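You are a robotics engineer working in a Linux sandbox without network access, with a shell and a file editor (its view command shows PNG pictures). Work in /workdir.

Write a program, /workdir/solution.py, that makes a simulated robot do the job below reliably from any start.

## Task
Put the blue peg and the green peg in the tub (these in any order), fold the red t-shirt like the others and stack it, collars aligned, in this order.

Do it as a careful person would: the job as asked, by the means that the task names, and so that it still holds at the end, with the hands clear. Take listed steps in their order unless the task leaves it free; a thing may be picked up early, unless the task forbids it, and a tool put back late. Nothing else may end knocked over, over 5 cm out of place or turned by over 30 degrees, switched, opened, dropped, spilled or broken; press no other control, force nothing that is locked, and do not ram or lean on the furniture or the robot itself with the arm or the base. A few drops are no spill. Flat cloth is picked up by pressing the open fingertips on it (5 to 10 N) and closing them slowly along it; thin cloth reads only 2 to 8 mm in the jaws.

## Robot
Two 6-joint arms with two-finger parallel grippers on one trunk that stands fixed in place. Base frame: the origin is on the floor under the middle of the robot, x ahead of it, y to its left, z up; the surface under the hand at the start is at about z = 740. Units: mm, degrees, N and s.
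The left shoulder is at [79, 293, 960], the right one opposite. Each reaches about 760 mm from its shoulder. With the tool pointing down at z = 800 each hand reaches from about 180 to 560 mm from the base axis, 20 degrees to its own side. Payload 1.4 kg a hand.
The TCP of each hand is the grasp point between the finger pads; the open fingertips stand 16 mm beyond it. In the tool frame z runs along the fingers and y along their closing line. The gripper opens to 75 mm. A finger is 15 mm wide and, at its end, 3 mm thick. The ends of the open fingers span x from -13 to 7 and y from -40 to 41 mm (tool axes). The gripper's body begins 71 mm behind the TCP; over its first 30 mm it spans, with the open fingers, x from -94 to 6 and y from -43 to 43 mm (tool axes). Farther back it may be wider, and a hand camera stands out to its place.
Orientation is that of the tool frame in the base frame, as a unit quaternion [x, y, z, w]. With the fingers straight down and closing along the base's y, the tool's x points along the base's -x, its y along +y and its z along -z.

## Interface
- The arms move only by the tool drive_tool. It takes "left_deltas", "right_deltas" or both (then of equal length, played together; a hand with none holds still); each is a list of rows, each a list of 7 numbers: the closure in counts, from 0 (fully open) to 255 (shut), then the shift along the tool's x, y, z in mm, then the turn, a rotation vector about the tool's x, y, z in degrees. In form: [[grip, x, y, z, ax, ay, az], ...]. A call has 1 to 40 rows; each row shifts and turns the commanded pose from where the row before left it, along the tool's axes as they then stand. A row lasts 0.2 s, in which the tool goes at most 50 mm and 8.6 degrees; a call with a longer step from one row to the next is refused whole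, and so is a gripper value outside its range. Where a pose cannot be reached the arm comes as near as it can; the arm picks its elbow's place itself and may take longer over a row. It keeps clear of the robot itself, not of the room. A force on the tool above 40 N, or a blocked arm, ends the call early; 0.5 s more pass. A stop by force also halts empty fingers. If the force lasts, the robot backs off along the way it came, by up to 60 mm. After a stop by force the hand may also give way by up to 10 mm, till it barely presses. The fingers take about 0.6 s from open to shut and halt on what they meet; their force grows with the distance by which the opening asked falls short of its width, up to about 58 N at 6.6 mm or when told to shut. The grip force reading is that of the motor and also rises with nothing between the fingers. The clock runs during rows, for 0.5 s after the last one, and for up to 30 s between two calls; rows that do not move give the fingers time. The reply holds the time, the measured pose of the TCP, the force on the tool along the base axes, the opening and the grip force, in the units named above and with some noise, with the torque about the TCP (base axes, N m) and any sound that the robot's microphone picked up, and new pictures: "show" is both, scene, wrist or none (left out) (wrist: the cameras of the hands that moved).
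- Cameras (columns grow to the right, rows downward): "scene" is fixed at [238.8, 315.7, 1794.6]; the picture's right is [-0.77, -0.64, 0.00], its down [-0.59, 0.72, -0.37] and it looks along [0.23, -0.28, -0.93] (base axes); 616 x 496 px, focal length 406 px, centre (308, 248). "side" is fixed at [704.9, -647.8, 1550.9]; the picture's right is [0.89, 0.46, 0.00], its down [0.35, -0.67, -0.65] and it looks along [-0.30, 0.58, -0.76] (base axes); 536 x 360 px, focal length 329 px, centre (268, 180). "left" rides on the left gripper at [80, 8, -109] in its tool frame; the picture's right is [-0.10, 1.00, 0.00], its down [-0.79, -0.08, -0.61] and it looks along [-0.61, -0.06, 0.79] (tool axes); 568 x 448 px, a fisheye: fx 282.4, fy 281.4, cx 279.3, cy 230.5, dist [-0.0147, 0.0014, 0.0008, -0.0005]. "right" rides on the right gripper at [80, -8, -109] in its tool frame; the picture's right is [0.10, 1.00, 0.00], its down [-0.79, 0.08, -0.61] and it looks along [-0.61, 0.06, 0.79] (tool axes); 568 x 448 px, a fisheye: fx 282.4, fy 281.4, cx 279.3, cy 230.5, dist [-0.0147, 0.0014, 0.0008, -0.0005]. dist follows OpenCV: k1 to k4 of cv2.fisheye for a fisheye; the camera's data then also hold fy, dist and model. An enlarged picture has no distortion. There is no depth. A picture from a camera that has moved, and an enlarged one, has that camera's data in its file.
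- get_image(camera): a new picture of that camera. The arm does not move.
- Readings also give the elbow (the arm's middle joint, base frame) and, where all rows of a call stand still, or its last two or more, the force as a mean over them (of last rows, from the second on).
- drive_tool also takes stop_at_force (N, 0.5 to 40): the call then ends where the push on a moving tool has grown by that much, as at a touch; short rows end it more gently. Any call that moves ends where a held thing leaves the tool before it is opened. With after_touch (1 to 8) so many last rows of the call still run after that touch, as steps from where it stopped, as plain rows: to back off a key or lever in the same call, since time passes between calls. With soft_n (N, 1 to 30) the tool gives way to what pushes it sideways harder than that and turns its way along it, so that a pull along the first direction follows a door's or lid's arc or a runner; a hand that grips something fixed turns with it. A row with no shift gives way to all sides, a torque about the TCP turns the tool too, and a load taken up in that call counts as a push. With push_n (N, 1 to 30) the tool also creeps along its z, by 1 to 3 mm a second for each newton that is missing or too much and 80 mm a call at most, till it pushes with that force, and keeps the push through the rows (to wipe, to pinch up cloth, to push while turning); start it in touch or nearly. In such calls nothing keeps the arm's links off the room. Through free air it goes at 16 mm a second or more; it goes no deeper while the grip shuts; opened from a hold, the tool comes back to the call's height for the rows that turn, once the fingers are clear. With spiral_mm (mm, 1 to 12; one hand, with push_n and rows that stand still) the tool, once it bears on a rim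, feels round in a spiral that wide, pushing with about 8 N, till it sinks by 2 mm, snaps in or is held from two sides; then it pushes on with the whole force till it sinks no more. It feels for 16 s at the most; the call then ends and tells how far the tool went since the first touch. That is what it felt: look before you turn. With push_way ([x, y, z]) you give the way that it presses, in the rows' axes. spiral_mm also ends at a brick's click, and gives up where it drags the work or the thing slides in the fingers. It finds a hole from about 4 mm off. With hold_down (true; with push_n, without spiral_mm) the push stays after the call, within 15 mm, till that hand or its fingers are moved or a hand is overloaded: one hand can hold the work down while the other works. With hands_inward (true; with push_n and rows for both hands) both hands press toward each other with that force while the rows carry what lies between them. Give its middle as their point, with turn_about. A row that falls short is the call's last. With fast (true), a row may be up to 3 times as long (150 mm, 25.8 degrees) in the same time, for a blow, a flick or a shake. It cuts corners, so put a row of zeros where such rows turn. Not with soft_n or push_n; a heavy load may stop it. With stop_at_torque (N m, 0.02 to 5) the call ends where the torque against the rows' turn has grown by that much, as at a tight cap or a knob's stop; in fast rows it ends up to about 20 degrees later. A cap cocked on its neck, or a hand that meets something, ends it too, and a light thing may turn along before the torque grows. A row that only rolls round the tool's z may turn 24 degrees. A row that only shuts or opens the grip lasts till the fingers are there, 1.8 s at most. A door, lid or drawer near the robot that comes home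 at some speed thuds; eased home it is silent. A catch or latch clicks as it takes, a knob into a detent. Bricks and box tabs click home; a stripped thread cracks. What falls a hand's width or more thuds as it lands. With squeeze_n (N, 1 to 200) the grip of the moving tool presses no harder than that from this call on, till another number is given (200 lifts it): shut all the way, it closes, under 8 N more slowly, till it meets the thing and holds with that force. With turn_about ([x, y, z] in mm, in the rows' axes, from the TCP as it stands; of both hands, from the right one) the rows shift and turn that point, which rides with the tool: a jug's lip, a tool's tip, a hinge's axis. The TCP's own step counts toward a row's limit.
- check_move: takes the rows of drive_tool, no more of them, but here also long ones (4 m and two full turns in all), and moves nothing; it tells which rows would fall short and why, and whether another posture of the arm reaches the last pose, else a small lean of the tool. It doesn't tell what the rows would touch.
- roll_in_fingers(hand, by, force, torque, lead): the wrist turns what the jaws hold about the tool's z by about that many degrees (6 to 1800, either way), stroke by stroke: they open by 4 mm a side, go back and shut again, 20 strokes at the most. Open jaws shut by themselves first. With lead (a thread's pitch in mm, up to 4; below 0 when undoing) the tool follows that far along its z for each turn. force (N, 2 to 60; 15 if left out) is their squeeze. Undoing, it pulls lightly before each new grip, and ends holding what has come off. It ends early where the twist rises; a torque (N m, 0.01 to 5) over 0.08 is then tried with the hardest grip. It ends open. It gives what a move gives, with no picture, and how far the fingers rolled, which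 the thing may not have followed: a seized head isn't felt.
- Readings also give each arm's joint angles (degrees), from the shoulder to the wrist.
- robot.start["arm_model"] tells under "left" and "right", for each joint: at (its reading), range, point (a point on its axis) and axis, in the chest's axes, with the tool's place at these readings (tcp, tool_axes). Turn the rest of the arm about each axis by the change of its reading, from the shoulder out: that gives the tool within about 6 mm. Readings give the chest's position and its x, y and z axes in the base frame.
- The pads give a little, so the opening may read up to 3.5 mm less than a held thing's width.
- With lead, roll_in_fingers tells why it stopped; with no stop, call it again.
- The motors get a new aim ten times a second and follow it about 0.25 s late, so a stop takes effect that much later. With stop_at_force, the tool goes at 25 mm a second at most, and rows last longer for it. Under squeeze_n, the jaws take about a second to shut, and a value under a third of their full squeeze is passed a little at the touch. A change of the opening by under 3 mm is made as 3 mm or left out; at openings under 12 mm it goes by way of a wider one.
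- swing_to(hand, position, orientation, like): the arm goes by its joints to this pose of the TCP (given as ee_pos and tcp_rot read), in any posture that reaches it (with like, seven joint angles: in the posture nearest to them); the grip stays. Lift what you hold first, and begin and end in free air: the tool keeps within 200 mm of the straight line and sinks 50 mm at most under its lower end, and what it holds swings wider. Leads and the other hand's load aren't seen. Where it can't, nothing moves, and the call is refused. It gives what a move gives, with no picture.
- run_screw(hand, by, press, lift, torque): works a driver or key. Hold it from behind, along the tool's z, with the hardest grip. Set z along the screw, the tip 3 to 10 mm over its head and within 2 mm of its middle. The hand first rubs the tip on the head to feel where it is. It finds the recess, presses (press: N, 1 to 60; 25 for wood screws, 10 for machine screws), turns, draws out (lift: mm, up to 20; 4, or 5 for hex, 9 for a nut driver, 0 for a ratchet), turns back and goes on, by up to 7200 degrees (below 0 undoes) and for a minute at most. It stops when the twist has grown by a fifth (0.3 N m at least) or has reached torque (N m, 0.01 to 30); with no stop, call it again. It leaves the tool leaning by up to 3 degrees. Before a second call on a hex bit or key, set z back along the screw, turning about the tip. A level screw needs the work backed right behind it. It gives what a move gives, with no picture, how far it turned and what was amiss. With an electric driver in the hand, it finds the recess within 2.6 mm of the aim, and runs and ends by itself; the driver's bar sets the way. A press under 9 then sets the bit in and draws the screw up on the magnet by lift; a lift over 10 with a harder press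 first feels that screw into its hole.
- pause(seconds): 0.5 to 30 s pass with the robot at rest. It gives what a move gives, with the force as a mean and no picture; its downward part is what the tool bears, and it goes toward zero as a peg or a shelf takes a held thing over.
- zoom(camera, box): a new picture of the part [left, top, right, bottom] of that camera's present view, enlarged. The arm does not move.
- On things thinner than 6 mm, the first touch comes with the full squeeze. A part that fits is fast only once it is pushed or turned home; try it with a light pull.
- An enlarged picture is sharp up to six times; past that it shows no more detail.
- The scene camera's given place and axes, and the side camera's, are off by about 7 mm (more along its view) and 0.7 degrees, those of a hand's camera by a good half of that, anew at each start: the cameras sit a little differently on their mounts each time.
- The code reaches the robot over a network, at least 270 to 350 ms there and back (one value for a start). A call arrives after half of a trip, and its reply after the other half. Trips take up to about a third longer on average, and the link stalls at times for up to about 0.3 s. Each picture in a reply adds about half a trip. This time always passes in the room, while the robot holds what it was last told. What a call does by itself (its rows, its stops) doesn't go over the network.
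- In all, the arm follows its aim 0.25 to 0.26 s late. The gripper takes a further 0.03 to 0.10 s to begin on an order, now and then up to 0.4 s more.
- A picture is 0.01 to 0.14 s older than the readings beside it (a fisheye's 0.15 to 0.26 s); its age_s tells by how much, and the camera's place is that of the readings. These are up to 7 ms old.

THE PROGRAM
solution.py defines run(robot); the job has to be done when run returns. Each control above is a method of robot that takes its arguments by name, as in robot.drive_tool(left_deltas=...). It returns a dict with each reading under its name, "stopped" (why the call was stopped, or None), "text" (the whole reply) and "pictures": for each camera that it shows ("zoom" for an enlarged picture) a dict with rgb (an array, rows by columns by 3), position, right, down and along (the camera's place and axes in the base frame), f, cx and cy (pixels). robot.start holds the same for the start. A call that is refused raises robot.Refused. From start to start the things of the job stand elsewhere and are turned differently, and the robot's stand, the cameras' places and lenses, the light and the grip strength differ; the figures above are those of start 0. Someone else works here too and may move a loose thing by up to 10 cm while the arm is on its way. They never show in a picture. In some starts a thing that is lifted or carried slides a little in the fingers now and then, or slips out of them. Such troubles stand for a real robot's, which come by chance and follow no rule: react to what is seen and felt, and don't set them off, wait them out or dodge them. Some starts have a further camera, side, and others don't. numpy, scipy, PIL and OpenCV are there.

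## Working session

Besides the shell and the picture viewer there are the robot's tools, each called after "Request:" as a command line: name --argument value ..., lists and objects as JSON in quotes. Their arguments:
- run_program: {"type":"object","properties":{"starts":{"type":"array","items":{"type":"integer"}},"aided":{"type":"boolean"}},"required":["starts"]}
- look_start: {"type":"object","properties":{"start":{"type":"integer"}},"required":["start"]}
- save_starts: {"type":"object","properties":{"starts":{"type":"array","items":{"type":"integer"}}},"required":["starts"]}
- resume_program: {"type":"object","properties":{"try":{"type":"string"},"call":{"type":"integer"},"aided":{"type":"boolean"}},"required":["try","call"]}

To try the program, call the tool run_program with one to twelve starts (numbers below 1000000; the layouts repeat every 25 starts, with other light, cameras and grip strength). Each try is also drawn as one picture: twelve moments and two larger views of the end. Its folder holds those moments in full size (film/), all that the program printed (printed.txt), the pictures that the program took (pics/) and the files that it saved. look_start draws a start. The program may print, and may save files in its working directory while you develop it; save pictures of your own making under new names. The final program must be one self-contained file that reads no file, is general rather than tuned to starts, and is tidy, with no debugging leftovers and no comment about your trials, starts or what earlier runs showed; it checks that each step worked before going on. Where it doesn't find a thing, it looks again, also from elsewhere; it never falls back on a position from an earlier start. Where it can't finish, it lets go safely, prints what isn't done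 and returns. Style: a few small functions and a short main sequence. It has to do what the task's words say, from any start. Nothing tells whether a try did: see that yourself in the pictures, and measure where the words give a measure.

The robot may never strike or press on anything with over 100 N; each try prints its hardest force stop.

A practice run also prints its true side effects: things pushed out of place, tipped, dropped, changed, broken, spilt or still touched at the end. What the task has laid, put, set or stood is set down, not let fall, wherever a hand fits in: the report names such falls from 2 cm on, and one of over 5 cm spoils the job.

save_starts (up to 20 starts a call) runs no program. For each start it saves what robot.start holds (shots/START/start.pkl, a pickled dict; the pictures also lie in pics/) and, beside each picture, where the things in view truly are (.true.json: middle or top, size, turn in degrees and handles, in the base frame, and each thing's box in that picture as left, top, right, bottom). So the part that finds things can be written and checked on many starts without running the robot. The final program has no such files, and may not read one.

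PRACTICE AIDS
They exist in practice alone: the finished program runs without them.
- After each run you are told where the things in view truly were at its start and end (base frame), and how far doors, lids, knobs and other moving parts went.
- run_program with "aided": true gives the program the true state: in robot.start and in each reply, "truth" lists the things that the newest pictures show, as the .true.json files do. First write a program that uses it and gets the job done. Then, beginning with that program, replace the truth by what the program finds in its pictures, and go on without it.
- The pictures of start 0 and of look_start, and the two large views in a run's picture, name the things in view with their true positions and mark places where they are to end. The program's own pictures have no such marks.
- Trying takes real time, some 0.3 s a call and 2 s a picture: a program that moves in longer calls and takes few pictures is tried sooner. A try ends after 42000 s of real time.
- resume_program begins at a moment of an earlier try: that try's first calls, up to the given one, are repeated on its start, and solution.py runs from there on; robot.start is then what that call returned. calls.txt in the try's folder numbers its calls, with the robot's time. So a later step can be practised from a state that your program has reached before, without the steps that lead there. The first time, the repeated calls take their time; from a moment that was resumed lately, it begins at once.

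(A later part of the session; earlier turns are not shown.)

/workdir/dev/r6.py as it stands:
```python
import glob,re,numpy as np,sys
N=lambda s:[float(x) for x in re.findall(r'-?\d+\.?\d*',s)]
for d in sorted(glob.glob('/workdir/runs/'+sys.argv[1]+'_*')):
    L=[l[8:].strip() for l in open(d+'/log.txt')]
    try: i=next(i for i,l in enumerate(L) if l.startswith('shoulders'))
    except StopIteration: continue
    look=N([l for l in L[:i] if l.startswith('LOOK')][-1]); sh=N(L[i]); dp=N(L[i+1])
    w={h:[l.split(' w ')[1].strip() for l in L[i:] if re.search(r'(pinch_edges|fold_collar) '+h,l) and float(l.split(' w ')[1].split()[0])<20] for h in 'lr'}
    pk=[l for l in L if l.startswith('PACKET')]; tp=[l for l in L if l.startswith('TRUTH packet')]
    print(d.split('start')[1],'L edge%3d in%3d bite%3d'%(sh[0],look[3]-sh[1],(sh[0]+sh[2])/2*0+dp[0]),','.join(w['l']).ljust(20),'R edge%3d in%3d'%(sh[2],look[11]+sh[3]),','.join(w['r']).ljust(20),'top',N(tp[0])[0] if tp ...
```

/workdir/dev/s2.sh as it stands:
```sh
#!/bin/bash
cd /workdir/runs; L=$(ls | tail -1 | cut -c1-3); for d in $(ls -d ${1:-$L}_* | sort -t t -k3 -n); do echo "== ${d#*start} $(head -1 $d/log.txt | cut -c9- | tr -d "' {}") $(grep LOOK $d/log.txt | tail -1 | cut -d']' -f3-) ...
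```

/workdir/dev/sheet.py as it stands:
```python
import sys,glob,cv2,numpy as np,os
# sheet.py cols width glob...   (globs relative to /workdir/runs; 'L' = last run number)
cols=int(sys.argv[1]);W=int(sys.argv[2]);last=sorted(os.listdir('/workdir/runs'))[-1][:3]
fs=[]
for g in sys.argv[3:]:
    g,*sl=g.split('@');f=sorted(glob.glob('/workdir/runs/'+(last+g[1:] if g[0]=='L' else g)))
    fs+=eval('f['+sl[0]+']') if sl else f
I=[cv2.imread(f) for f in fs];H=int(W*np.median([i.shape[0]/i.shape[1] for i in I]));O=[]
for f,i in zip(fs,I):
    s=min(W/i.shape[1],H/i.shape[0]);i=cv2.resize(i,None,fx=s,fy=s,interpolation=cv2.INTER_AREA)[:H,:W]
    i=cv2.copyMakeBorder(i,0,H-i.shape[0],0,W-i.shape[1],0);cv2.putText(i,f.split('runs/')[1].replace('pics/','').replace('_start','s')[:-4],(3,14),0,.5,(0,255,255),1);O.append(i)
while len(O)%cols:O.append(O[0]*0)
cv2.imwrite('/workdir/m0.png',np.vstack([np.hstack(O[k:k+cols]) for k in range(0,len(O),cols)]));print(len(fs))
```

Request:
run_program --starts '[225,226,227,228,229,230,231,232,233,234,235,236]' --aided true

```text
start 225: the program ran to its end; ended at 416 s after 180 calls; force stops 0; side effects: none; picture: runs/027_start225/film.png
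truly, at the start (base frame, mm): blue peg middle [430.0, 394.0, 747.0], turned -41.0 degrees; peg tub top [601.0, -387.0, 744.0], turned -83.0 degrees; green peg middle [560.0, 404.0, 747.0], turned -52.0 degrees; red t-shirt middle [444.0, 15.0, 742.0], its own corners (two of the hem, then the upper outer ends) [[677.0, 179.0, 742.0], [674.0, -154.0, 742.0], [326.0, -236.0, 743.0], [332.0, 269.0, 743.0]], the middle of its top edge [241.0, 17.0, 742.0], 100% lying open; black key stem middle [370.0, 795.0, 764.0], turned -90.0 degrees; brass contact rail middle [435.0, 777.0, 755.0], turned -90.0 degrees; folded yellow t-shirt middle [339.0, -402.0, 771.0], turned -86.0 degrees; black key stem middle [370.0, 830.0, 764.0], turned -90.0 degrees; folded blue t-shirt middle [352.0, -407.0, 750.0], turned -89.0 degrees
truly, at the end (base frame, mm): blue peg middle [613.0, -385.0, 751.0], turned 80.0 degrees; peg tub top [601.0, -387.0, 744.0], turned -83.0 degrees; green peg middle [610.0, -381.0, 766.0], turned 81.0 degrees; red t-shirt middle [324.0, -412.0, 794.0], its own corners (two of the hem, then the upper outer ends) [[371.0, -402.0, 791.0], [385.0, -423.0, 790.0], [392.0, -387.0, 789.0], [362.0, -320.0, 784.0]], the middle of its top edge [440.0, -399.0, 783.0], 29% lying open; white test lead middle [312.0, -664.0, 743.0]; folded yellow t-shirt middle [337.0, -398.0, 771.0], turned -87.0 degrees; red test lead middle [312.0, -766.0, 743.0]; folded blue t-shirt middle [349.0, -404.0, 750.0], turned -90.0 degrees; black key stem middle [370.0, 795.0, 764.0], turned -90.0 degrees; white test plug middle [430.0, -640.0, 746.0], turned -90.0 degrees; black key stem middle [370.0, 830.0, 764.0], turned -90.0 degrees; white test plug middle [430.0, -688.0,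 746.0], turned -90.0 degrees; brass contact rail middle [435.0, 777.0, 755.0], turned -90.0 degrees; black key stem middle [370.0, 865.0, 764.0], turned -90.0 degrees; red test plug middle [430.0, -742.0, 746.0], turned -90.0 degrees; red test plug middle [430.0, -790.0, 746.0], turned -90.0 degrees

start 226: the program ran to its end; ended at 426 s after 185 calls; force stops 0; side effects: none; picture: runs/027_start226/film.png
truly, at the start (base frame, mm): blue peg middle [649.0, 306.0, 747.0], turned 142.0 degrees; peg tub top [574.0, -357.0, 744.0], turned -56.0 degrees; green peg middle [241.0, 252.0, 747.0], turned -48.0 degrees; red t-shirt middle [401.0, -35.0, 742.0], its own corners (two of the hem, then the upper outer ends) [[621.0, 146.0, 742.0], [643.0, -186.0, 742.0], [303.0, -295.0, 743.0], [269.0, 209.0, 743.0]], the middle of its top edge [199.0, -49.0, 742.0], 100% lying open; black key stem middle [320.0, 745.0, 764.0], turned -90.0 degrees; brass contact rail middle [385.0, 727.0, 755.0], turned -90.0 degrees; black key stem middle [320.0, 780.0, 764.0], turned -90.0 degrees; black key stem middle [320.0, 815.0, 764.0], turned -90.0 degrees; black key stem middle [320.0, 850.0, 764.0], turned -90.0 degrees; folded yellow t-shirt middle [276.0, -421.0, 771.0], turned -91.0 degrees; folded blue t-shirt middle [287.0, -430.0, 750.0], turned -93.0 degrees
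truly, at the end (base frame, mm): blue peg middle [577.0, -351.0, 751.0], turned -67.0 degrees; peg tub top [574.0, -357.0, 744.0], turned -56.0 degrees; green peg middle [573.0, -347.0, 766.0], turned 97.0 degrees; red t-shirt middle [273.0, -427.0, 793.0], its own corners (two of the hem, then the upper outer ends) [[341.0, -400.0, 790.0], [335.0, -443.0, 787.0], [327.0, -397.0, 792.0], [316.0, -465.0, 796.0]], the middle of its top edge [385.0, -432.0, 783.0], 29% lying open; white test lead middle [262.0, -714.0, 743.0]; folded yellow t-shirt middle [276.0, -419.0, 771.0], turned -90.0 degrees; folded blue t-shirt middle [286.0, -428.0, 750.0], turned -93.0 degrees; black key stem middle [320.0, 745.0, 764.0], turned -90.0 degrees; black key stem middle [320.0, 780.0, 764.0], turned -90.0 degrees; red test lead middle [262.0, -816.0, 743.0]; white test plug middle [380.0, -690.0, 746.0], turned -90.0 degrees; brass contact rail middle [385.0, 727.0, 755.0], turned -90.0 degrees; white test plug middle [380.0, -738.0, 746.0], turned -90.0 degrees

start 227: the program ran to its end; ended at 418 s after 185 calls; force stops 0; side effects: none; picture: runs/027_start227/film.png
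truly, at the start (base frame, mm): blue peg middle [598.0, 302.0, 747.0], turned 85.0 degrees; peg tub top [533.0, -441.0, 744.0], turned -75.0 degrees; green peg middle [237.0, 354.0, 747.0], turned -130.0 degrees; red t-shirt middle [393.0, -10.0, 742.0], its own corners (two of the hem, then the upper outer ends) [[602.0, 184.0, 742.0], [643.0, -146.0, 742.0], [310.0, -274.0, 743.0], [248.0, 226.0, 743.0]], the middle of its top edge [192.0, -35.0, 742.0], 100% lying open; folded yellow t-shirt middle [298.0, -392.0, 771.0], turned -87.0 degrees; folded blue t-shirt middle [310.0, -398.0, 750.0], turned -89.0 degrees; black key stem middle [320.0, 795.0, 764.0], turned -90.0 degrees; brass contact rail middle [385.0, 777.0, 755.0], turned -90.0 degrees; black key stem middle [320.0, 830.0, 764.0], turned -90.0 degrees
truly, at the end (base frame, mm): blue peg middle [532.0, -438.0, 751.0], turned -78.0 degrees; peg tub top [533.0, -441.0, 744.0], turned -75.0 degrees; green peg middle [533.0, -438.0, 766.0], turned 100.0 degrees; red t-shirt middle [293.0, -394.0, 793.0], its own corners (two of the hem, then the upper outer ends) [[360.0, -359.0, 795.0], [368.0, -442.0, 791.0], [346.0, -366.0, 803.0], [336.0, -302.0, 793.0]], the middle of its top edge [414.0, -382.0, 779.0], 30% lying open; white test lead middle [262.0, -664.0, 743.0]; red test lead middle [262.0, -766.0, 743.0]; folded yellow t-shirt middle [298.0, -392.0, 771.0], turned -87.0 degrees; folded blue t-shirt middle [310.0, -398.0, 750.0], turned -89.0 degrees; white test plug middle [380.0, -640.0, 746.0], turned -90.0 degrees; white test plug middle [380.0, -688.0, 746.0], turned -90.0 degrees; red test plug middle [380.0, -742.0, 746.0], turned -90.0 degrees; brass contact rail middle [385.0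, 777.0, 755.0], turned -90.0 degrees

start 228: the program ran to its end; ended at 415 s after 185 calls; force stops 0; side effects: none; picture: runs/027_start228/film.png
truly, at the start (base frame, mm): blue peg middle [470.0, 269.0, 747.0], turned -137.0 degrees; peg tub top [647.0, -342.0, 744.0], turned -73.0 degrees; green peg middle [444.0, 348.0, 747.0], turned 159.0 degrees; red t-shirt middle [440.0, -22.0, 742.0], its own corners (two of the hem, then the upper outer ends) [[661.0, 158.0, 742.0], [681.0, -174.0, 742.0], [341.0, -281.0, 743.0], [309.0, 222.0, 743.0]], the middle of its top edge [238.0, -35.0, 742.0], 100% lying open; black key stem middle [370.0, 795.0, 764.0], turned -90.0 degrees; brass contact rail middle [435.0, 777.0, 755.0], turned -90.0 degrees; black key stem middle [370.0, 830.0, 764.0], turned -90.0 degrees; black key stem middle [370.0, 865.0, 764.0], turned -90.0 degrees; black key stem middle [370.0, 900.0, 764.0], turned -90.0 degrees; folded yellow t-shirt middle [355.0, -392.0, 771.0], turned -70.0 degrees; folded blue t-shirt middle [368.0, -393.0, 750.0], turned -73.0 degrees
truly, at the end (base frame, mm): blue peg middle [650.0, -340.0, 751.0], turned 105.0 degrees; peg tub top [647.0, -342.0, 744.0], turned -73.0 degrees; green peg middle [672.0, -339.0, 753.0], turned -64.0 degrees; red t-shirt middle [351.0, -397.0, 794.0], its own corners (two of the hem, then the upper outer ends) [[410.0, -342.0, 795.0], [426.0, -409.0, 790.0], [410.0, -442.0, 791.0], [372.0, -316.0, 793.0]], the middle of its top edge [459.0, -366.0, 783.0], 30% lying open; white test lead middle [312.0, -664.0, 743.0]; red test lead middle [312.0, -766.0, 743.0]; folded yellow t-shirt middle [354.0, -390.0, 771.0], turned -71.0 degrees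; folded blue t-shirt middle [367.0, -390.0, 750.0], turned -74.0 degrees; white test plug middle [430.0, -640.0, 746.0], turned -90.0 degrees; white test plug middle [430.0, -688.0, 746.0], turned -90.0 degrees; brass contact rail middle [435.0, 777.0, 755.0], turned -90.0 degrees; red test plug middle [430.0, -742.0, 746.0], turned -90.0 degrees; red test plug middle [430.0, -790.0, 746.0], turned -90.0 degrees

start 229: the program ran to its end; ended at 431 s after 185 calls; force stops 0; side effects: none; picture: runs/027_start229/film.png
truly, at the start (base frame, mm): blue peg middle [359.0, 389.0, 747.0], turned 166.0 degrees; peg tub top [543.0, -225.0, 744.0], turned -98.0 degrees; green peg middle [628.0, 434.0, 747.0], turned 84.0 degrees; red t-shirt middle [408.0, 96.0, 742.0], its own corners (two of the hem, then the upper outer ends) [[624.0, 283.0, 742.0], [653.0, -49.0, 742.0], [316.0, -165.0, 743.0], [271.0, 338.0, 743.0]], the middle of its top edge [206.0, 78.0, 742.0], 100% lying open; folded yellow t-shirt middle [289.0, -352.0, 771.0], turned -80.0 degrees; tub middle [543.0, -225.0, 765.0], turned -98.0 degrees; folded blue t-shirt middle [302.0, -351.0, 750.0], turned -83.0 degrees
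truly, at the end (base frame, mm): blue peg middle [544.0, -232.0, 751.0], turned 84.0 degrees; peg tub top [543.0, -225.0, 744.0], turned -98.0 degrees; green peg middle [546.0, -230.0, 766.0], turned 81.0 degrees; red t-shirt middle [284.0, -362.0, 794.0], its own corners (two of the hem, then the upper outer ends) [[355.0, -340.0, 791.0], [340.0, -351.0, 789.0], [343.0, -332.0, 792.0], [355.0, -287.0, 796.0]], the middle of its top edge [388.0, -345.0, 783.0], 28% lying open; white test lead middle [262.0, -564.0, 743.0]; red test lead middle [262.0, -666.0, 743.0]; white test plug middle [380.0, -588.0, 746.0], turned -90.0 degrees; folded yellow t-shirt middle [283.0, -355.0, 771.0], turned -81.0 degrees; white test plug middle [380.0, -540.0, 746.0], turned -90.0 degrees; red test plug middle [380.0, -642.0, 746.0], turned -90.0 degrees; red test plug middle [380.0, -690.0, 746.0], turned -90.0 degrees; folded blue t-shirt middle [301.0, -352.0, 750.0], turned -83.0 degrees; brown test plug middle [381.0, -744.0, 746.0], turned -90.0 degrees

start 230: the program ran to its end; ended at 420 s after 185 calls; force stops 0; side effects: red tee is still touched; picture: runs/027_start230/film.png
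truly, at the start (base frame, mm): blue peg middle [537.0, 463.0, 747.0], turned 66.0 degrees; peg tub top [570.0, -248.0, 744.0], turned -79.0 degrees; green peg middle [317.0, 401.0, 747.0], turned 105.0 degrees; red t-shirt middle [399.0, 103.0, 742.0], its own corners (two of the hem, then the upper outer ends) [[618.0, 285.0, 742.0], [641.0, -47.0, 742.0], [302.0, -157.0, 743.0], [267.0, 346.0, 743.0]], the middle of its top edge [197.0, 88.0, 742.0], 100% lying open; folded yellow t-shirt middle [272.0, -333.0, 771.0], turned -92.0 degrees; folded blue t-shirt middle [282.0, -344.0, 750.0], turned -95.0 degrees; tub middle [570.0, -248.0, 765.0], turned -79.0 degrees; black key stem middle [320.0, 895.0, 764.0], turned -90.0 degrees
truly, at the end (base frame, mm): blue peg middle [571.0, -241.0, 751.0], turned -93.0 degrees; peg tub top [570.0, -248.0, 744.0], turned -79.0 degrees; green peg middle [575.0, -245.0, 766.0], turned -103.0 degrees; red t-shirt middle [257.0, -333.0, 795.0], its own corners (two of the hem, then the upper outer ends) [[331.0, -322.0, 787.0], [318.0, -335.0, 791.0], [321.0, -332.0, 794.0], [313.0, -254.0, 791.0]], the middle of its top edge [365.0, -341.0, 783.0], 27% lying open; white test lead middle [262.0, -564.0, 743.0]; red test lead middle [262.0, -666.0, 743.0]; white test plug middle [380.0, -588.0, 746.0], turned -90.0 degrees; red test plug middle [380.0, -642.0, 746.0], turned -90.0 degrees; white test plug middle [380.0, -540.0, 746.0], turned -90.0 degrees; folded yellow t-shirt middle [272.0, -333.0, 771.0], turned -92.0 degrees; red test plug middle [380.0, -690.0, 746.0], turned -90.0 degrees; folded blue t-shirt middle [282.0, -344.0, 750.0], turned -95.0 degrees; brown test plug middle [381.0, -744.0, 746.0], turned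 -90.0 degrees

start 231: the program ran to its end; ended at 432 s after 185 calls; force stops 0; side effects: none; picture: runs/027_start231/film.png
truly, at the start (base frame, mm): blue peg middle [425.0, 323.0, 747.0], turned -173.0 degrees; peg tub top [632.0, -323.0, 744.0], turned -61.0 degrees; green peg middle [512.0, 251.0, 747.0], turned 17.0 degrees; red t-shirt middle [476.0, 21.0, 742.0], its own corners (two of the hem, then the upper outer ends) [[703.0, 193.0, 742.0], [711.0, -140.0, 742.0], [367.0, -234.0, 743.0], [355.0, 270.0, 743.0]], the middle of its top edge [273.0, 16.0, 742.0], 100% lying open
truly, at the end (base frame, mm): blue peg middle [649.0, -307.0, 751.0], turned 115.0 degrees; peg tub top [632.0, -323.0, 744.0], turned -61.0 degrees; green peg middle [628.0, -313.0, 753.0], turned -69.0 degrees; red t-shirt middle [334.0, -454.0, 795.0], its own corners (two of the hem, then the upper outer ends) [[388.0, -439.0, 790.0], [391.0, -471.0, 792.0], [350.0, -429.0, 811.0], [409.0, -414.0, 789.0]], the middle of its top edge [448.0, -485.0, 783.0], 28% lying open; white test lead middle [312.0, -664.0, 743.0]; folded yellow t-shirt middle [346.0, -462.0, 771.0], turned -110.0 degrees; red test lead middle [312.0, -766.0, 743.0]; folded blue t-shirt middle [352.0, -470.0, 750.0], turned -113.0 degrees; white test plug middle [430.0, -640.0, 746.0], turned -90.0 degrees; white test plug middle [430.0, -688.0, 746.0], turned -90.0 degrees; red test plug middle [430.0, -742.0, 746.0], turned -90.0 degrees; red test plug middle [430.0, -790.0, 746.0], turned -90.0 degrees

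start 232: the program ran to its end; ended at 418 s after 185 calls; force stops 0; side effects: none; picture: runs/027_start232/film.png
truly, at the start (base frame, mm): blue peg middle [377.0, 379.0, 747.0], turned -91.0 degrees; peg tub top [577.0, -380.0, 744.0], turned -115.0 degrees; green peg middle [468.0, 396.0, 747.0], turned 31.0 degrees; red t-shirt middle [400.0, 54.0, 742.0], its own corners (two of the hem, then the upper outer ends) [[624.0, 231.0, 742.0], [639.0, -102.0, 742.0], [297.0, -204.0, 743.0], [274.0, 301.0, 743.0]], the middle of its top edge [197.0, 45.0, 742.0], 100% lying open; folded yellow t-shirt middle [319.0, -392.0, 771.0], turned -90.0 degrees; folded blue t-shirt middle [330.0, -400.0, 750.0], turned -92.0 degrees; black key stem middle [320.0, 845.0, 764.0], turned -90.0 degrees; brass contact rail middle [385.0, 827.0, 755.0], turned -90.0 degrees; black key stem middle [320.0, 880.0, 764.0], turned -90.0 degrees
truly, at the end (base frame, mm): blue peg middle [587.0, -388.0, 751.0], turned -108.0 degrees; peg tub top [577.0, -380.0, 744.0], turned -115.0 degrees; green peg middle [586.0, -389.0, 766.0], turned 85.0 degrees; red t-shirt middle [311.0, -391.0, 794.0], its own corners (two of the hem, then the upper outer ends) [[379.0, -370.0, 794.0], [376.0, -437.0, 789.0], [379.0, -377.0, 789.0], [376.0, -325.0, 795.0]], the middle of its top edge [427.0, -388.0, 789.0], 29% lying open; white test lead middle [262.0, -614.0, 743.0]; red test lead middle [262.0, -716.0, 743.0]; folded yellow t-shirt middle [319.0, -392.0, 771.0], turned -90.0 degrees; white test plug middle [380.0, -590.0, 746.0], turned -90.0 degrees; white test plug middle [380.0, -638.0, 746.0], turned -90.0 degrees; folded blue t-shirt middle [330.0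, -400.0, 750.0], turned -92.0 degrees; red test plug middle [380.0, -692.0, 746.0], turned -90.0 degrees; red test plug middle [380.0, -740.0, 746.0], turned -90.0 degrees; brass contact rail middle [385.0, 827.0, 755.0], turned -90.0 degrees; brown test plug middle [381.0, -794.0, 746.0], turned -90.0 degrees

start 233: the program ran to its end; ended at 419 s after 184 calls; force stops 0; side effects: none; picture: runs/027_start233/film.png
truly, at the start (base frame, mm): blue peg middle [493.0, 428.0, 747.0], turned 6.0 degrees; peg tub top [552.0, -446.0, 744.0], turned -110.0 degrees; green peg middle [461.0, 305.0, 747.0], turned -68.0 degrees; red t-shirt middle [426.0, -4.0, 742.0], its own corners (two of the hem, then the upper outer ends) [[647.0, 176.0, 742.0], [667.0, -156.0, 742.0], [327.0, -263.0, 743.0], [296.0, 240.0, 743.0]], the middle of its top edge [223.0, -17.0, 742.0], 100% lying open; black key stem middle [320.0, 795.0, 764.0], turned -90.0 degrees; brass contact rail middle [385.0, 777.0, 755.0], turned -90.0 degrees; folded yellow t-shirt middle [291.0, -449.0, 771.0], turned -78.0 degrees; folded blue t-shirt middle [305.0, -448.0, 750.0], turned -80.0 degrees; black key stem middle [320.0, 830.0, 764.0], turned -90.0 degrees
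truly, at the end (base frame, mm): blue peg middle [553.0, -458.0, 751.0], turned -114.0 degrees; peg tub top [552.0, -446.0, 744.0], turned -110.0 degrees; green peg middle [558.0, -454.0, 766.0], turned -86.0 degrees; red t-shirt middle [287.0, -440.0, 794.0], its own corners (two of the hem, then the upper outer ends) [[319.0, -396.0, 790.0], [345.0, -470.0, 790.0], [335.0, -402.0, 797.0], [341.0, -422.0, 782.0]], the middle of its top edge [409.0, -448.0, 783.0], 31% lying open; white test lead middle [262.0, -664.0, 743.0]; folded yellow t-shirt middle [291.0, -448.0, 771.0], turned -77.0 degrees; folded blue t-shirt middle [304.0, -447.0, 750.0], turned -80.0 degrees; red test lead middle [262.0, -766.0, 743.0]; white test plug middle [380.0, -640.0, 746.0], turned -90.0 degrees; white test plug middle [380.0, -688.0, 746.0], turned -90.0 degrees; red test plug middle [380.0, -742.0, 746.0], turned -90.0 degrees; red test plug middle [380.0, -790.0, 746.0], turned -90.0 degrees; brown test plug middle [381.0, -844.0, 746.0], turned -90.0 degrees

start 234: the program ran to its end; ended at 435 s after 192 calls; force stops 0; side effects: none; picture: runs/027_start234/film.png
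truly, at the start (base frame, mm): blue peg middle [570.0, 273.0, 747.0], turned -163.0 degrees; peg tub top [615.0, -415.0, 744.0], turned -60.0 degrees; green peg middle [419.0, 371.0, 747.0], turned 84.0 degrees; red t-shirt middle [446.0, 11.0, 742.0], its own corners (two of the hem, then the upper outer ends) [[680.0, 174.0, 742.0], [675.0, -159.0, 742.0], [327.0, -239.0, 743.0], [335.0, 265.0, 743.0]], the middle of its top edge [243.0, 14.0, 742.0], 100% lying open; black key stem middle [370.0, 795.0, 764.0], turned -90.0 degrees; brass contact rail middle [435.0, 777.0, 755.0], turned -90.0 degrees; black key stem middle [370.0, 830.0, 764.0], turned -90.0 degrees; folded yellow t-shirt middle [311.0, -453.0, 771.0], turned -92.0 degrees
truly, at the end (base frame, mm): blue peg middle [634.0, -409.0, 751.0], turned 103.0 degrees; peg tub top [615.0, -415.0, 744.0], turned -60.0 degrees; green peg middle [615.0, -415.0, 753.0], turned -78.0 degrees; red t-shirt middle [300.0, -451.0, 793.0], its own corners (two of the hem, then the upper outer ends) [[370.0, -428.0, 792.0], [358.0, -500.0, 786.0], [375.0, -459.0, 784.0], [359.0, -392.0, 798.0]], the middle of its top edge [405.0, -447.0, 783.0], 29% lying open; white test lead middle [312.0, -664.0, 743.0]; folded yellow t-shirt middle [311.0, -451.0, 771.0], turned -91.0 degrees; folded blue t-shirt middle [321.0, -462.0, 750.0], turned -94.0 degrees; red test lead middle [312.0, -766.0, 743.0]; white test plug middle [430.0, -640.0, 746.0], turned -90.0 degrees; white test plug middle [430.0, -688.0, 746.0], turned -90.0 degrees; red test plug middle [430.0, -742.0, 746.0], turned -90.0 degrees

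start 235: the program ran to its end; ended at 423 s after 185 calls; force stops 0; side effects: none; picture: runs/027_start235/film.png
truly, at the start (base frame, mm): blue peg middle [411.0, 264.0, 747.0], turned 144.0 degrees; peg tub top [611.0, -296.0, 744.0], turned -98.0 degrees; green peg middle [559.0, 330.0, 747.0], turned 132.0 degrees; red t-shirt middle [453.0, 11.0, 742.0], its own corners (two of the hem, then the upper outer ends) [[663.0, 204.0, 742.0], [702.0, -127.0, 742.0], [368.0, -253.0, 743.0], [309.0, 249.0, 743.0]], the middle of its top edge [252.0, -12.0, 742.0], 100% lying open; folded yellow t-shirt middle [342.0, -431.0, 771.0], turned -84.0 degrees; folded blue t-shirt middle [356.0, -434.0, 750.0], turned -86.0 degrees; tub middle [611.0, -296.0, 765.0], turned -98.0 degrees; black key stem middle [370.0, 795.0, 764.0], turned -90.0 degrees; brass contact rail middle [435.0, 777.0, 755.0], turned -90.0 degrees
truly, at the end (base frame, mm): blue peg middle [621.0, -305.0, 751.0], turned 93.0 degrees; peg tub top [611.0, -296.0, 744.0], turned -98.0 degrees; green peg middle [620.0, -304.0, 766.0], turned 97.0 degrees; red t-shirt middle [334.0, -432.0, 794.0], its own corners (two of the hem, then the upper outer ends) [[404.0, -404.0, 796.0], [395.0, -437.0, 790.0], [381.0, -409.0, 803.0], [353.0, -341.0, 786.0]], the middle of its top edge [447.0, -421.0, 783.0], 28% lying open; white test lead middle [312.0, -664.0, 743.0]; folded yellow t-shirt middle [341.0, -428.0, 771.0], turned -84.0 degrees; red test lead middle [312.0, -766.0, 743.0]; folded blue t-shirt middle [354.0, -432.0, 750.0], turned -87.0 degrees; white test plug middle [430.0, -640.0, 746.0], turned -90.0 degrees; white test plug middle [430.0, -688.0, 746.0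], turned -90.0 degrees; red test plug middle [430.0, -742.0, 746.0], turned -90.0 degrees; red test plug middle [430.0, -790.0, 746.0], turned -90.0 degrees

start 236: the program ran to its end; ended at 436 s after 185 calls; force stops 0; side effects: none; picture: runs/027_start236/film.png
truly, at the start (base frame, mm): blue peg middle [496.0, 265.0, 747.0], turned 33.0 degrees; peg tub top [700.0, -394.0, 744.0], turned -102.0 degrees; green peg middle [516.0, 401.0, 747.0], turned 175.0 degrees; red t-shirt middle [473.0, 36.0, 742.0], its own corners (two of the hem, then the upper outer ends) [[696.0, 214.0, 742.0], [713.0, -119.0, 742.0], [371.0, -222.0, 743.0], [345.0, 282.0, 743.0]], the middle of its top edge [270.0, 25.0, 742.0], 100% lying open; folded yellow t-shirt middle [327.0, -391.0, 771.0], turned -79.0 degrees; folded blue t-shirt middle [340.0, -390.0, 750.0], turned -82.0 degrees; black key stem middle [370.0, 795.0, 764.0], turned -90.0 degrees; brass contact rail middle [435.0, 777.0, 755.0], turned -90.0 degrees
truly, at the end (base frame, mm): blue peg middle [717.0, -408.0, 751.0], turned 69.0 degrees; peg tub top [700.0, -394.0, 744.0], turned -102.0 degrees; green peg middle [709.0, -410.0, 766.0], turned 91.0 degrees; red t-shirt middle [319.0, -400.0, 794.0], its own corners (two of the hem, then the upper outer ends) [[381.0, -363.0, 791.0], [367.0, -396.0, 790.0], [354.0, -362.0, 809.0], [365.0, -395.0, 792.0]], the middle of its top edge [438.0, -384.0, 783.0], 29% lying open; white test lead middle [312.0, -664.0, 743.0]; red test lead middle [312.0, -766.0, 743.0]; folded yellow t-shirt middle [322.0, -383.0, 771.0], turned -80.0 degrees; folded blue t-shirt middle [336.0, -383.0, 750.0], turned -83.0 degrees; white test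 plug middle [430.0, -640.0, 746.0], turned -90.0 degrees; white test plug middle [430.0, -688.0, 746.0], turned -90.0 degrees; red test plug middle [430.0, -742.0, 746.0], turned -90.0 degrees; red test plug middle [430.0, -790.0, 746.0], turned -90.0 degrees
```

```bash
cd /workdir/dev; ./s2.sh 027; python3 r6.py 027 | cut -c1-100; python3 sheet.py 6 300 '027_*/packet.png' '027_*/final.png' '027_*/packet0.png'
```

```text
== 225 brush:24  -1.2 [93 88 84 83 81 76 73 71] [94 93 94 93 91 87 81 78]
 MISSED|  top 36.0  neck (121 2 2)| PACKET [435.9  -6.6] -1.8 [242.8 192.1] fill 0.92 sides 93 -92| RESULT [-8.4 -4.4] [-5.3  2.6] 2.7|top 32.0 mid (-13 -13 12) neck (102 -6 1) slv (55 8 7) (29 76 2) 
== 226 brush:30  3.0 [90 92 90 91 90 87 85 83] [98 89 84 79 79 73 68 64]
  top 39.0  neck (111 5 2)| PACKET [409.2 -39.4] 3.3 [238.3 189.7] fill 0.89 sides 91 -92| RESULT [ 2.  -5.2] [-0.6  9.3] 0.4|top 33.0 mid (-3 -8 11) neck (109 -12 1) slv (51 22 10) (40 -46 14) 
== 227 brush:24  11.7 [97 91 87 83 81 78 74 72] [ 85  90  93  96  98 101 101 101]
  top 38.0  neck (114 25 2)| PACKET [416.9 -23.6] 13.7 [238.  199.2] fill 0.89 sides 97 -99| RESULT [-10.4 -10.6] [-5.8  7.1] 1.6|top 31.0 mid (-5 -1 11) neck (116 3 -3) slv (49 23 21) (42 87 11) 
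== 228 brush:30  4.3 [86 89 90 91 90 85 78 76] [94 90 86 84 85 84 86 86]
  top 42.0  neck (111 0 3)| PACKET [409.7 -33.7] 3.0 [226.6 197.1] fill 0.89 sides 96 -96| RESULT [ 3.5 -7.9] [-1.6  7. ] -0.4|top 32.0 mid (-5 -5 12) neck (107 -11 1) slv (36 -67 9) (41 64 11) 
== 229 brush:24  4.6 [104  96  86  81  79  76  74  72] [91 90 90 90 83 74 61 57]
  top 53.0  neck (106 13 2)| PACKET [383.2  92. ] 8.3 [230.3 217.5] fill 0.82 sides 87 -98| RESULT [ -2.9 -11.7] [-5.1 -5.1] 2.5|top 40.0 mid (0 -7 12) neck (105 -6 1) slv (62 13 10) (81 55 14) 
== 230 brush:30  2.9 [94 91 85 83 82 80 75 73] [86 92 90 85 76 66 62 58]
  top 36.0  neck (116 6 2)| PACKET [390.1  93. ] 3.5 [236.1 193.4] fill 0.9 sides 92 -95| RESULT [-0.2  3.4] [-7.3 13.6] -0.5|top 39.0 mid (-14 0 13) neck (93 -4 1) slv (48 2 12) (38 80 9) 
== 231 brush:24  1.2 [98 92 84 80 82 80 81 80] [85 89 90 91 84 78 73 69]
  top 36.0  neck (120 2 2)| PACKET [418.9  20.1] 1.2 [241.4 185.4] fill 0.91 sides 91 -91| RESULT [-4.3 -3.1] [-4.1 16.9] 9.1|top 36.0 mid (-14 3 13) neck (103 13 1) slv (-7 32 29) (42 66 7) 
== 232 brush:30  5.5 [96 92 86 82 80 80 78 77] [86 93 95 96 97 97 93 92]
  top 45.0  neck (115 0 2)| PACKET [410.4  40.9] 0.6 [237.8 194.5] fill 0.88 sides 94 -94| RESULT [-2.1 -5.4] [1.3 5.3] -1.1|top 33.0 mid (-8 0 12) neck (108 4 7) slv (60 15 7) (57 67 13) 
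== 233 brush:24  3.0 [98 93 83 76 78 79 81 80] [77 83 89 92 92 90 84 82]
  top 68.0  neck (42 3 40)| PACKET [407.8  -6.4] -2.0 [209.1 198. ] fill 0.86 sides 97 -96| BRUSH|  top 45.0  neck (108 -54 2)| PACKET [494.6  -3.5] -26.6 [237.6 200.7] fill 0.88 sides 98 -96| RESULT [  3.6 -14.3] [13.8 29. ] -11.5|<run_path>.Trouble: the red t-shirt does not lie square on the pile|top 34.0 mid (-2 8 12) neck (114 -26 1) slv (53 34 15) (54 14 0) 
== 234 brush:30  -1.2 [99 91 80 78 77 72 70 68] [92 89 95 94 94 90 88 86]
  top 58.0  neck (39 1 40)| PACKET [391.2  12.5] -3.3 [196.  195.6] fill 0.88 sides 93 -93| BRUSH|  top 40.0  neck (112 5 2)| PACKET [411.   16.1] 1.6 [239.6 193.4] fill 0.87 sides 92 -95| RESULT [ -3.4 -10.8] [-2.9 17.6] 0.7|top 31.0 mid (-10 0 11) neck (93 5 1) slv (64 -6 2) (46 59 16) 
== 235 brush:24  6.4 [94 88 82 78 75 70 67 64] [88 92 93 93 90 83 74 72]
  top 39.0  neck (112 13 2)| PACKET [418.5  -0.7] 8.3 [229.4 184.7] fill 0.92 sides 90 -91| RESULT [5.  1.5] [2.4 6.1] 2.0|top 31.0 mid (-7 -3 12) neck (106 -4 1) slv (41 14 21) (21 85 4) 
== 236 brush:30  1.7 [96 92 82 74 79 81 85 85] [84 92 94 94 88 80 67 62]
  top 54.0  neck (121 7 2)| PACKET [436.5  16.8] 1.4 [246.2 187.4] fill 0.89 sides 91 -93| RESULT [-8.2 -8.5] [-2.8 -2.9] -0.4|top 36.0 mid (-5 -16 12) neck (114 -21 1) slv (35 15 27) (40 -19 10) 
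225 L edge 23 in 13 bite 38 2.6,2.6,2.6          R edge 24 in 13 3.5,3.5,3.5          top 36.0
226 L edge 19 in 13 bite 38 2.6,2.6,2.6          R edge 24 in 17 2.6,2.6,2.6          top 39.0
227 L edge 21 in 16 bite 38 4.3,4.0,4.3          R edge 13 in 12 5.0,3.2,3.2          top 38.0
228 L edge 18 in 12 bite 38 3.3,3.3,3.3          R edge 21 in 13 4.8,4.8,4.4          top 42.0
229 L edge 25 in 23 bite 38 2.4,2.2,2.2          R edge 22 in 13 5.0,4.8,4.8          top 53.0
230 L edge 22 in 13 bite 38 2.3,2.3,2.3          R edge 18 in 10 2.7,2.7,2.7          top 36.0
231 L edge 29 in 17 bite 38 3.6,3.6,3.6          R edge 21 in 11 2.7,2.7,2.7          top 36.0
232 L edge 23 in 15 bite 38 2.2,2.2,2.2          R edge 16 in 10 2.8,2.8,2.8          top 45.0
233 L edge 25 in 17 bite 38 5.2,4.9,4.9          R edge 17 in  7 4.5,4.5,4.2          top 68.0
234 L edge 27 in 18 bite 38 3.0,3.0,3.0          R edge 23 in 12 4.1,4.1,4.1          top 58.0
235 L edge 24 in 13 bite 38 3.6,3.5,3.5          R edge 19 in 11 2.8,2.8,2.8          top 39.0
236 L edge 28 in 15 bite 38 5.9,5.9,5.5          R edge 19 in 10 3.5,3.5,3.5          top 54.0
26
```

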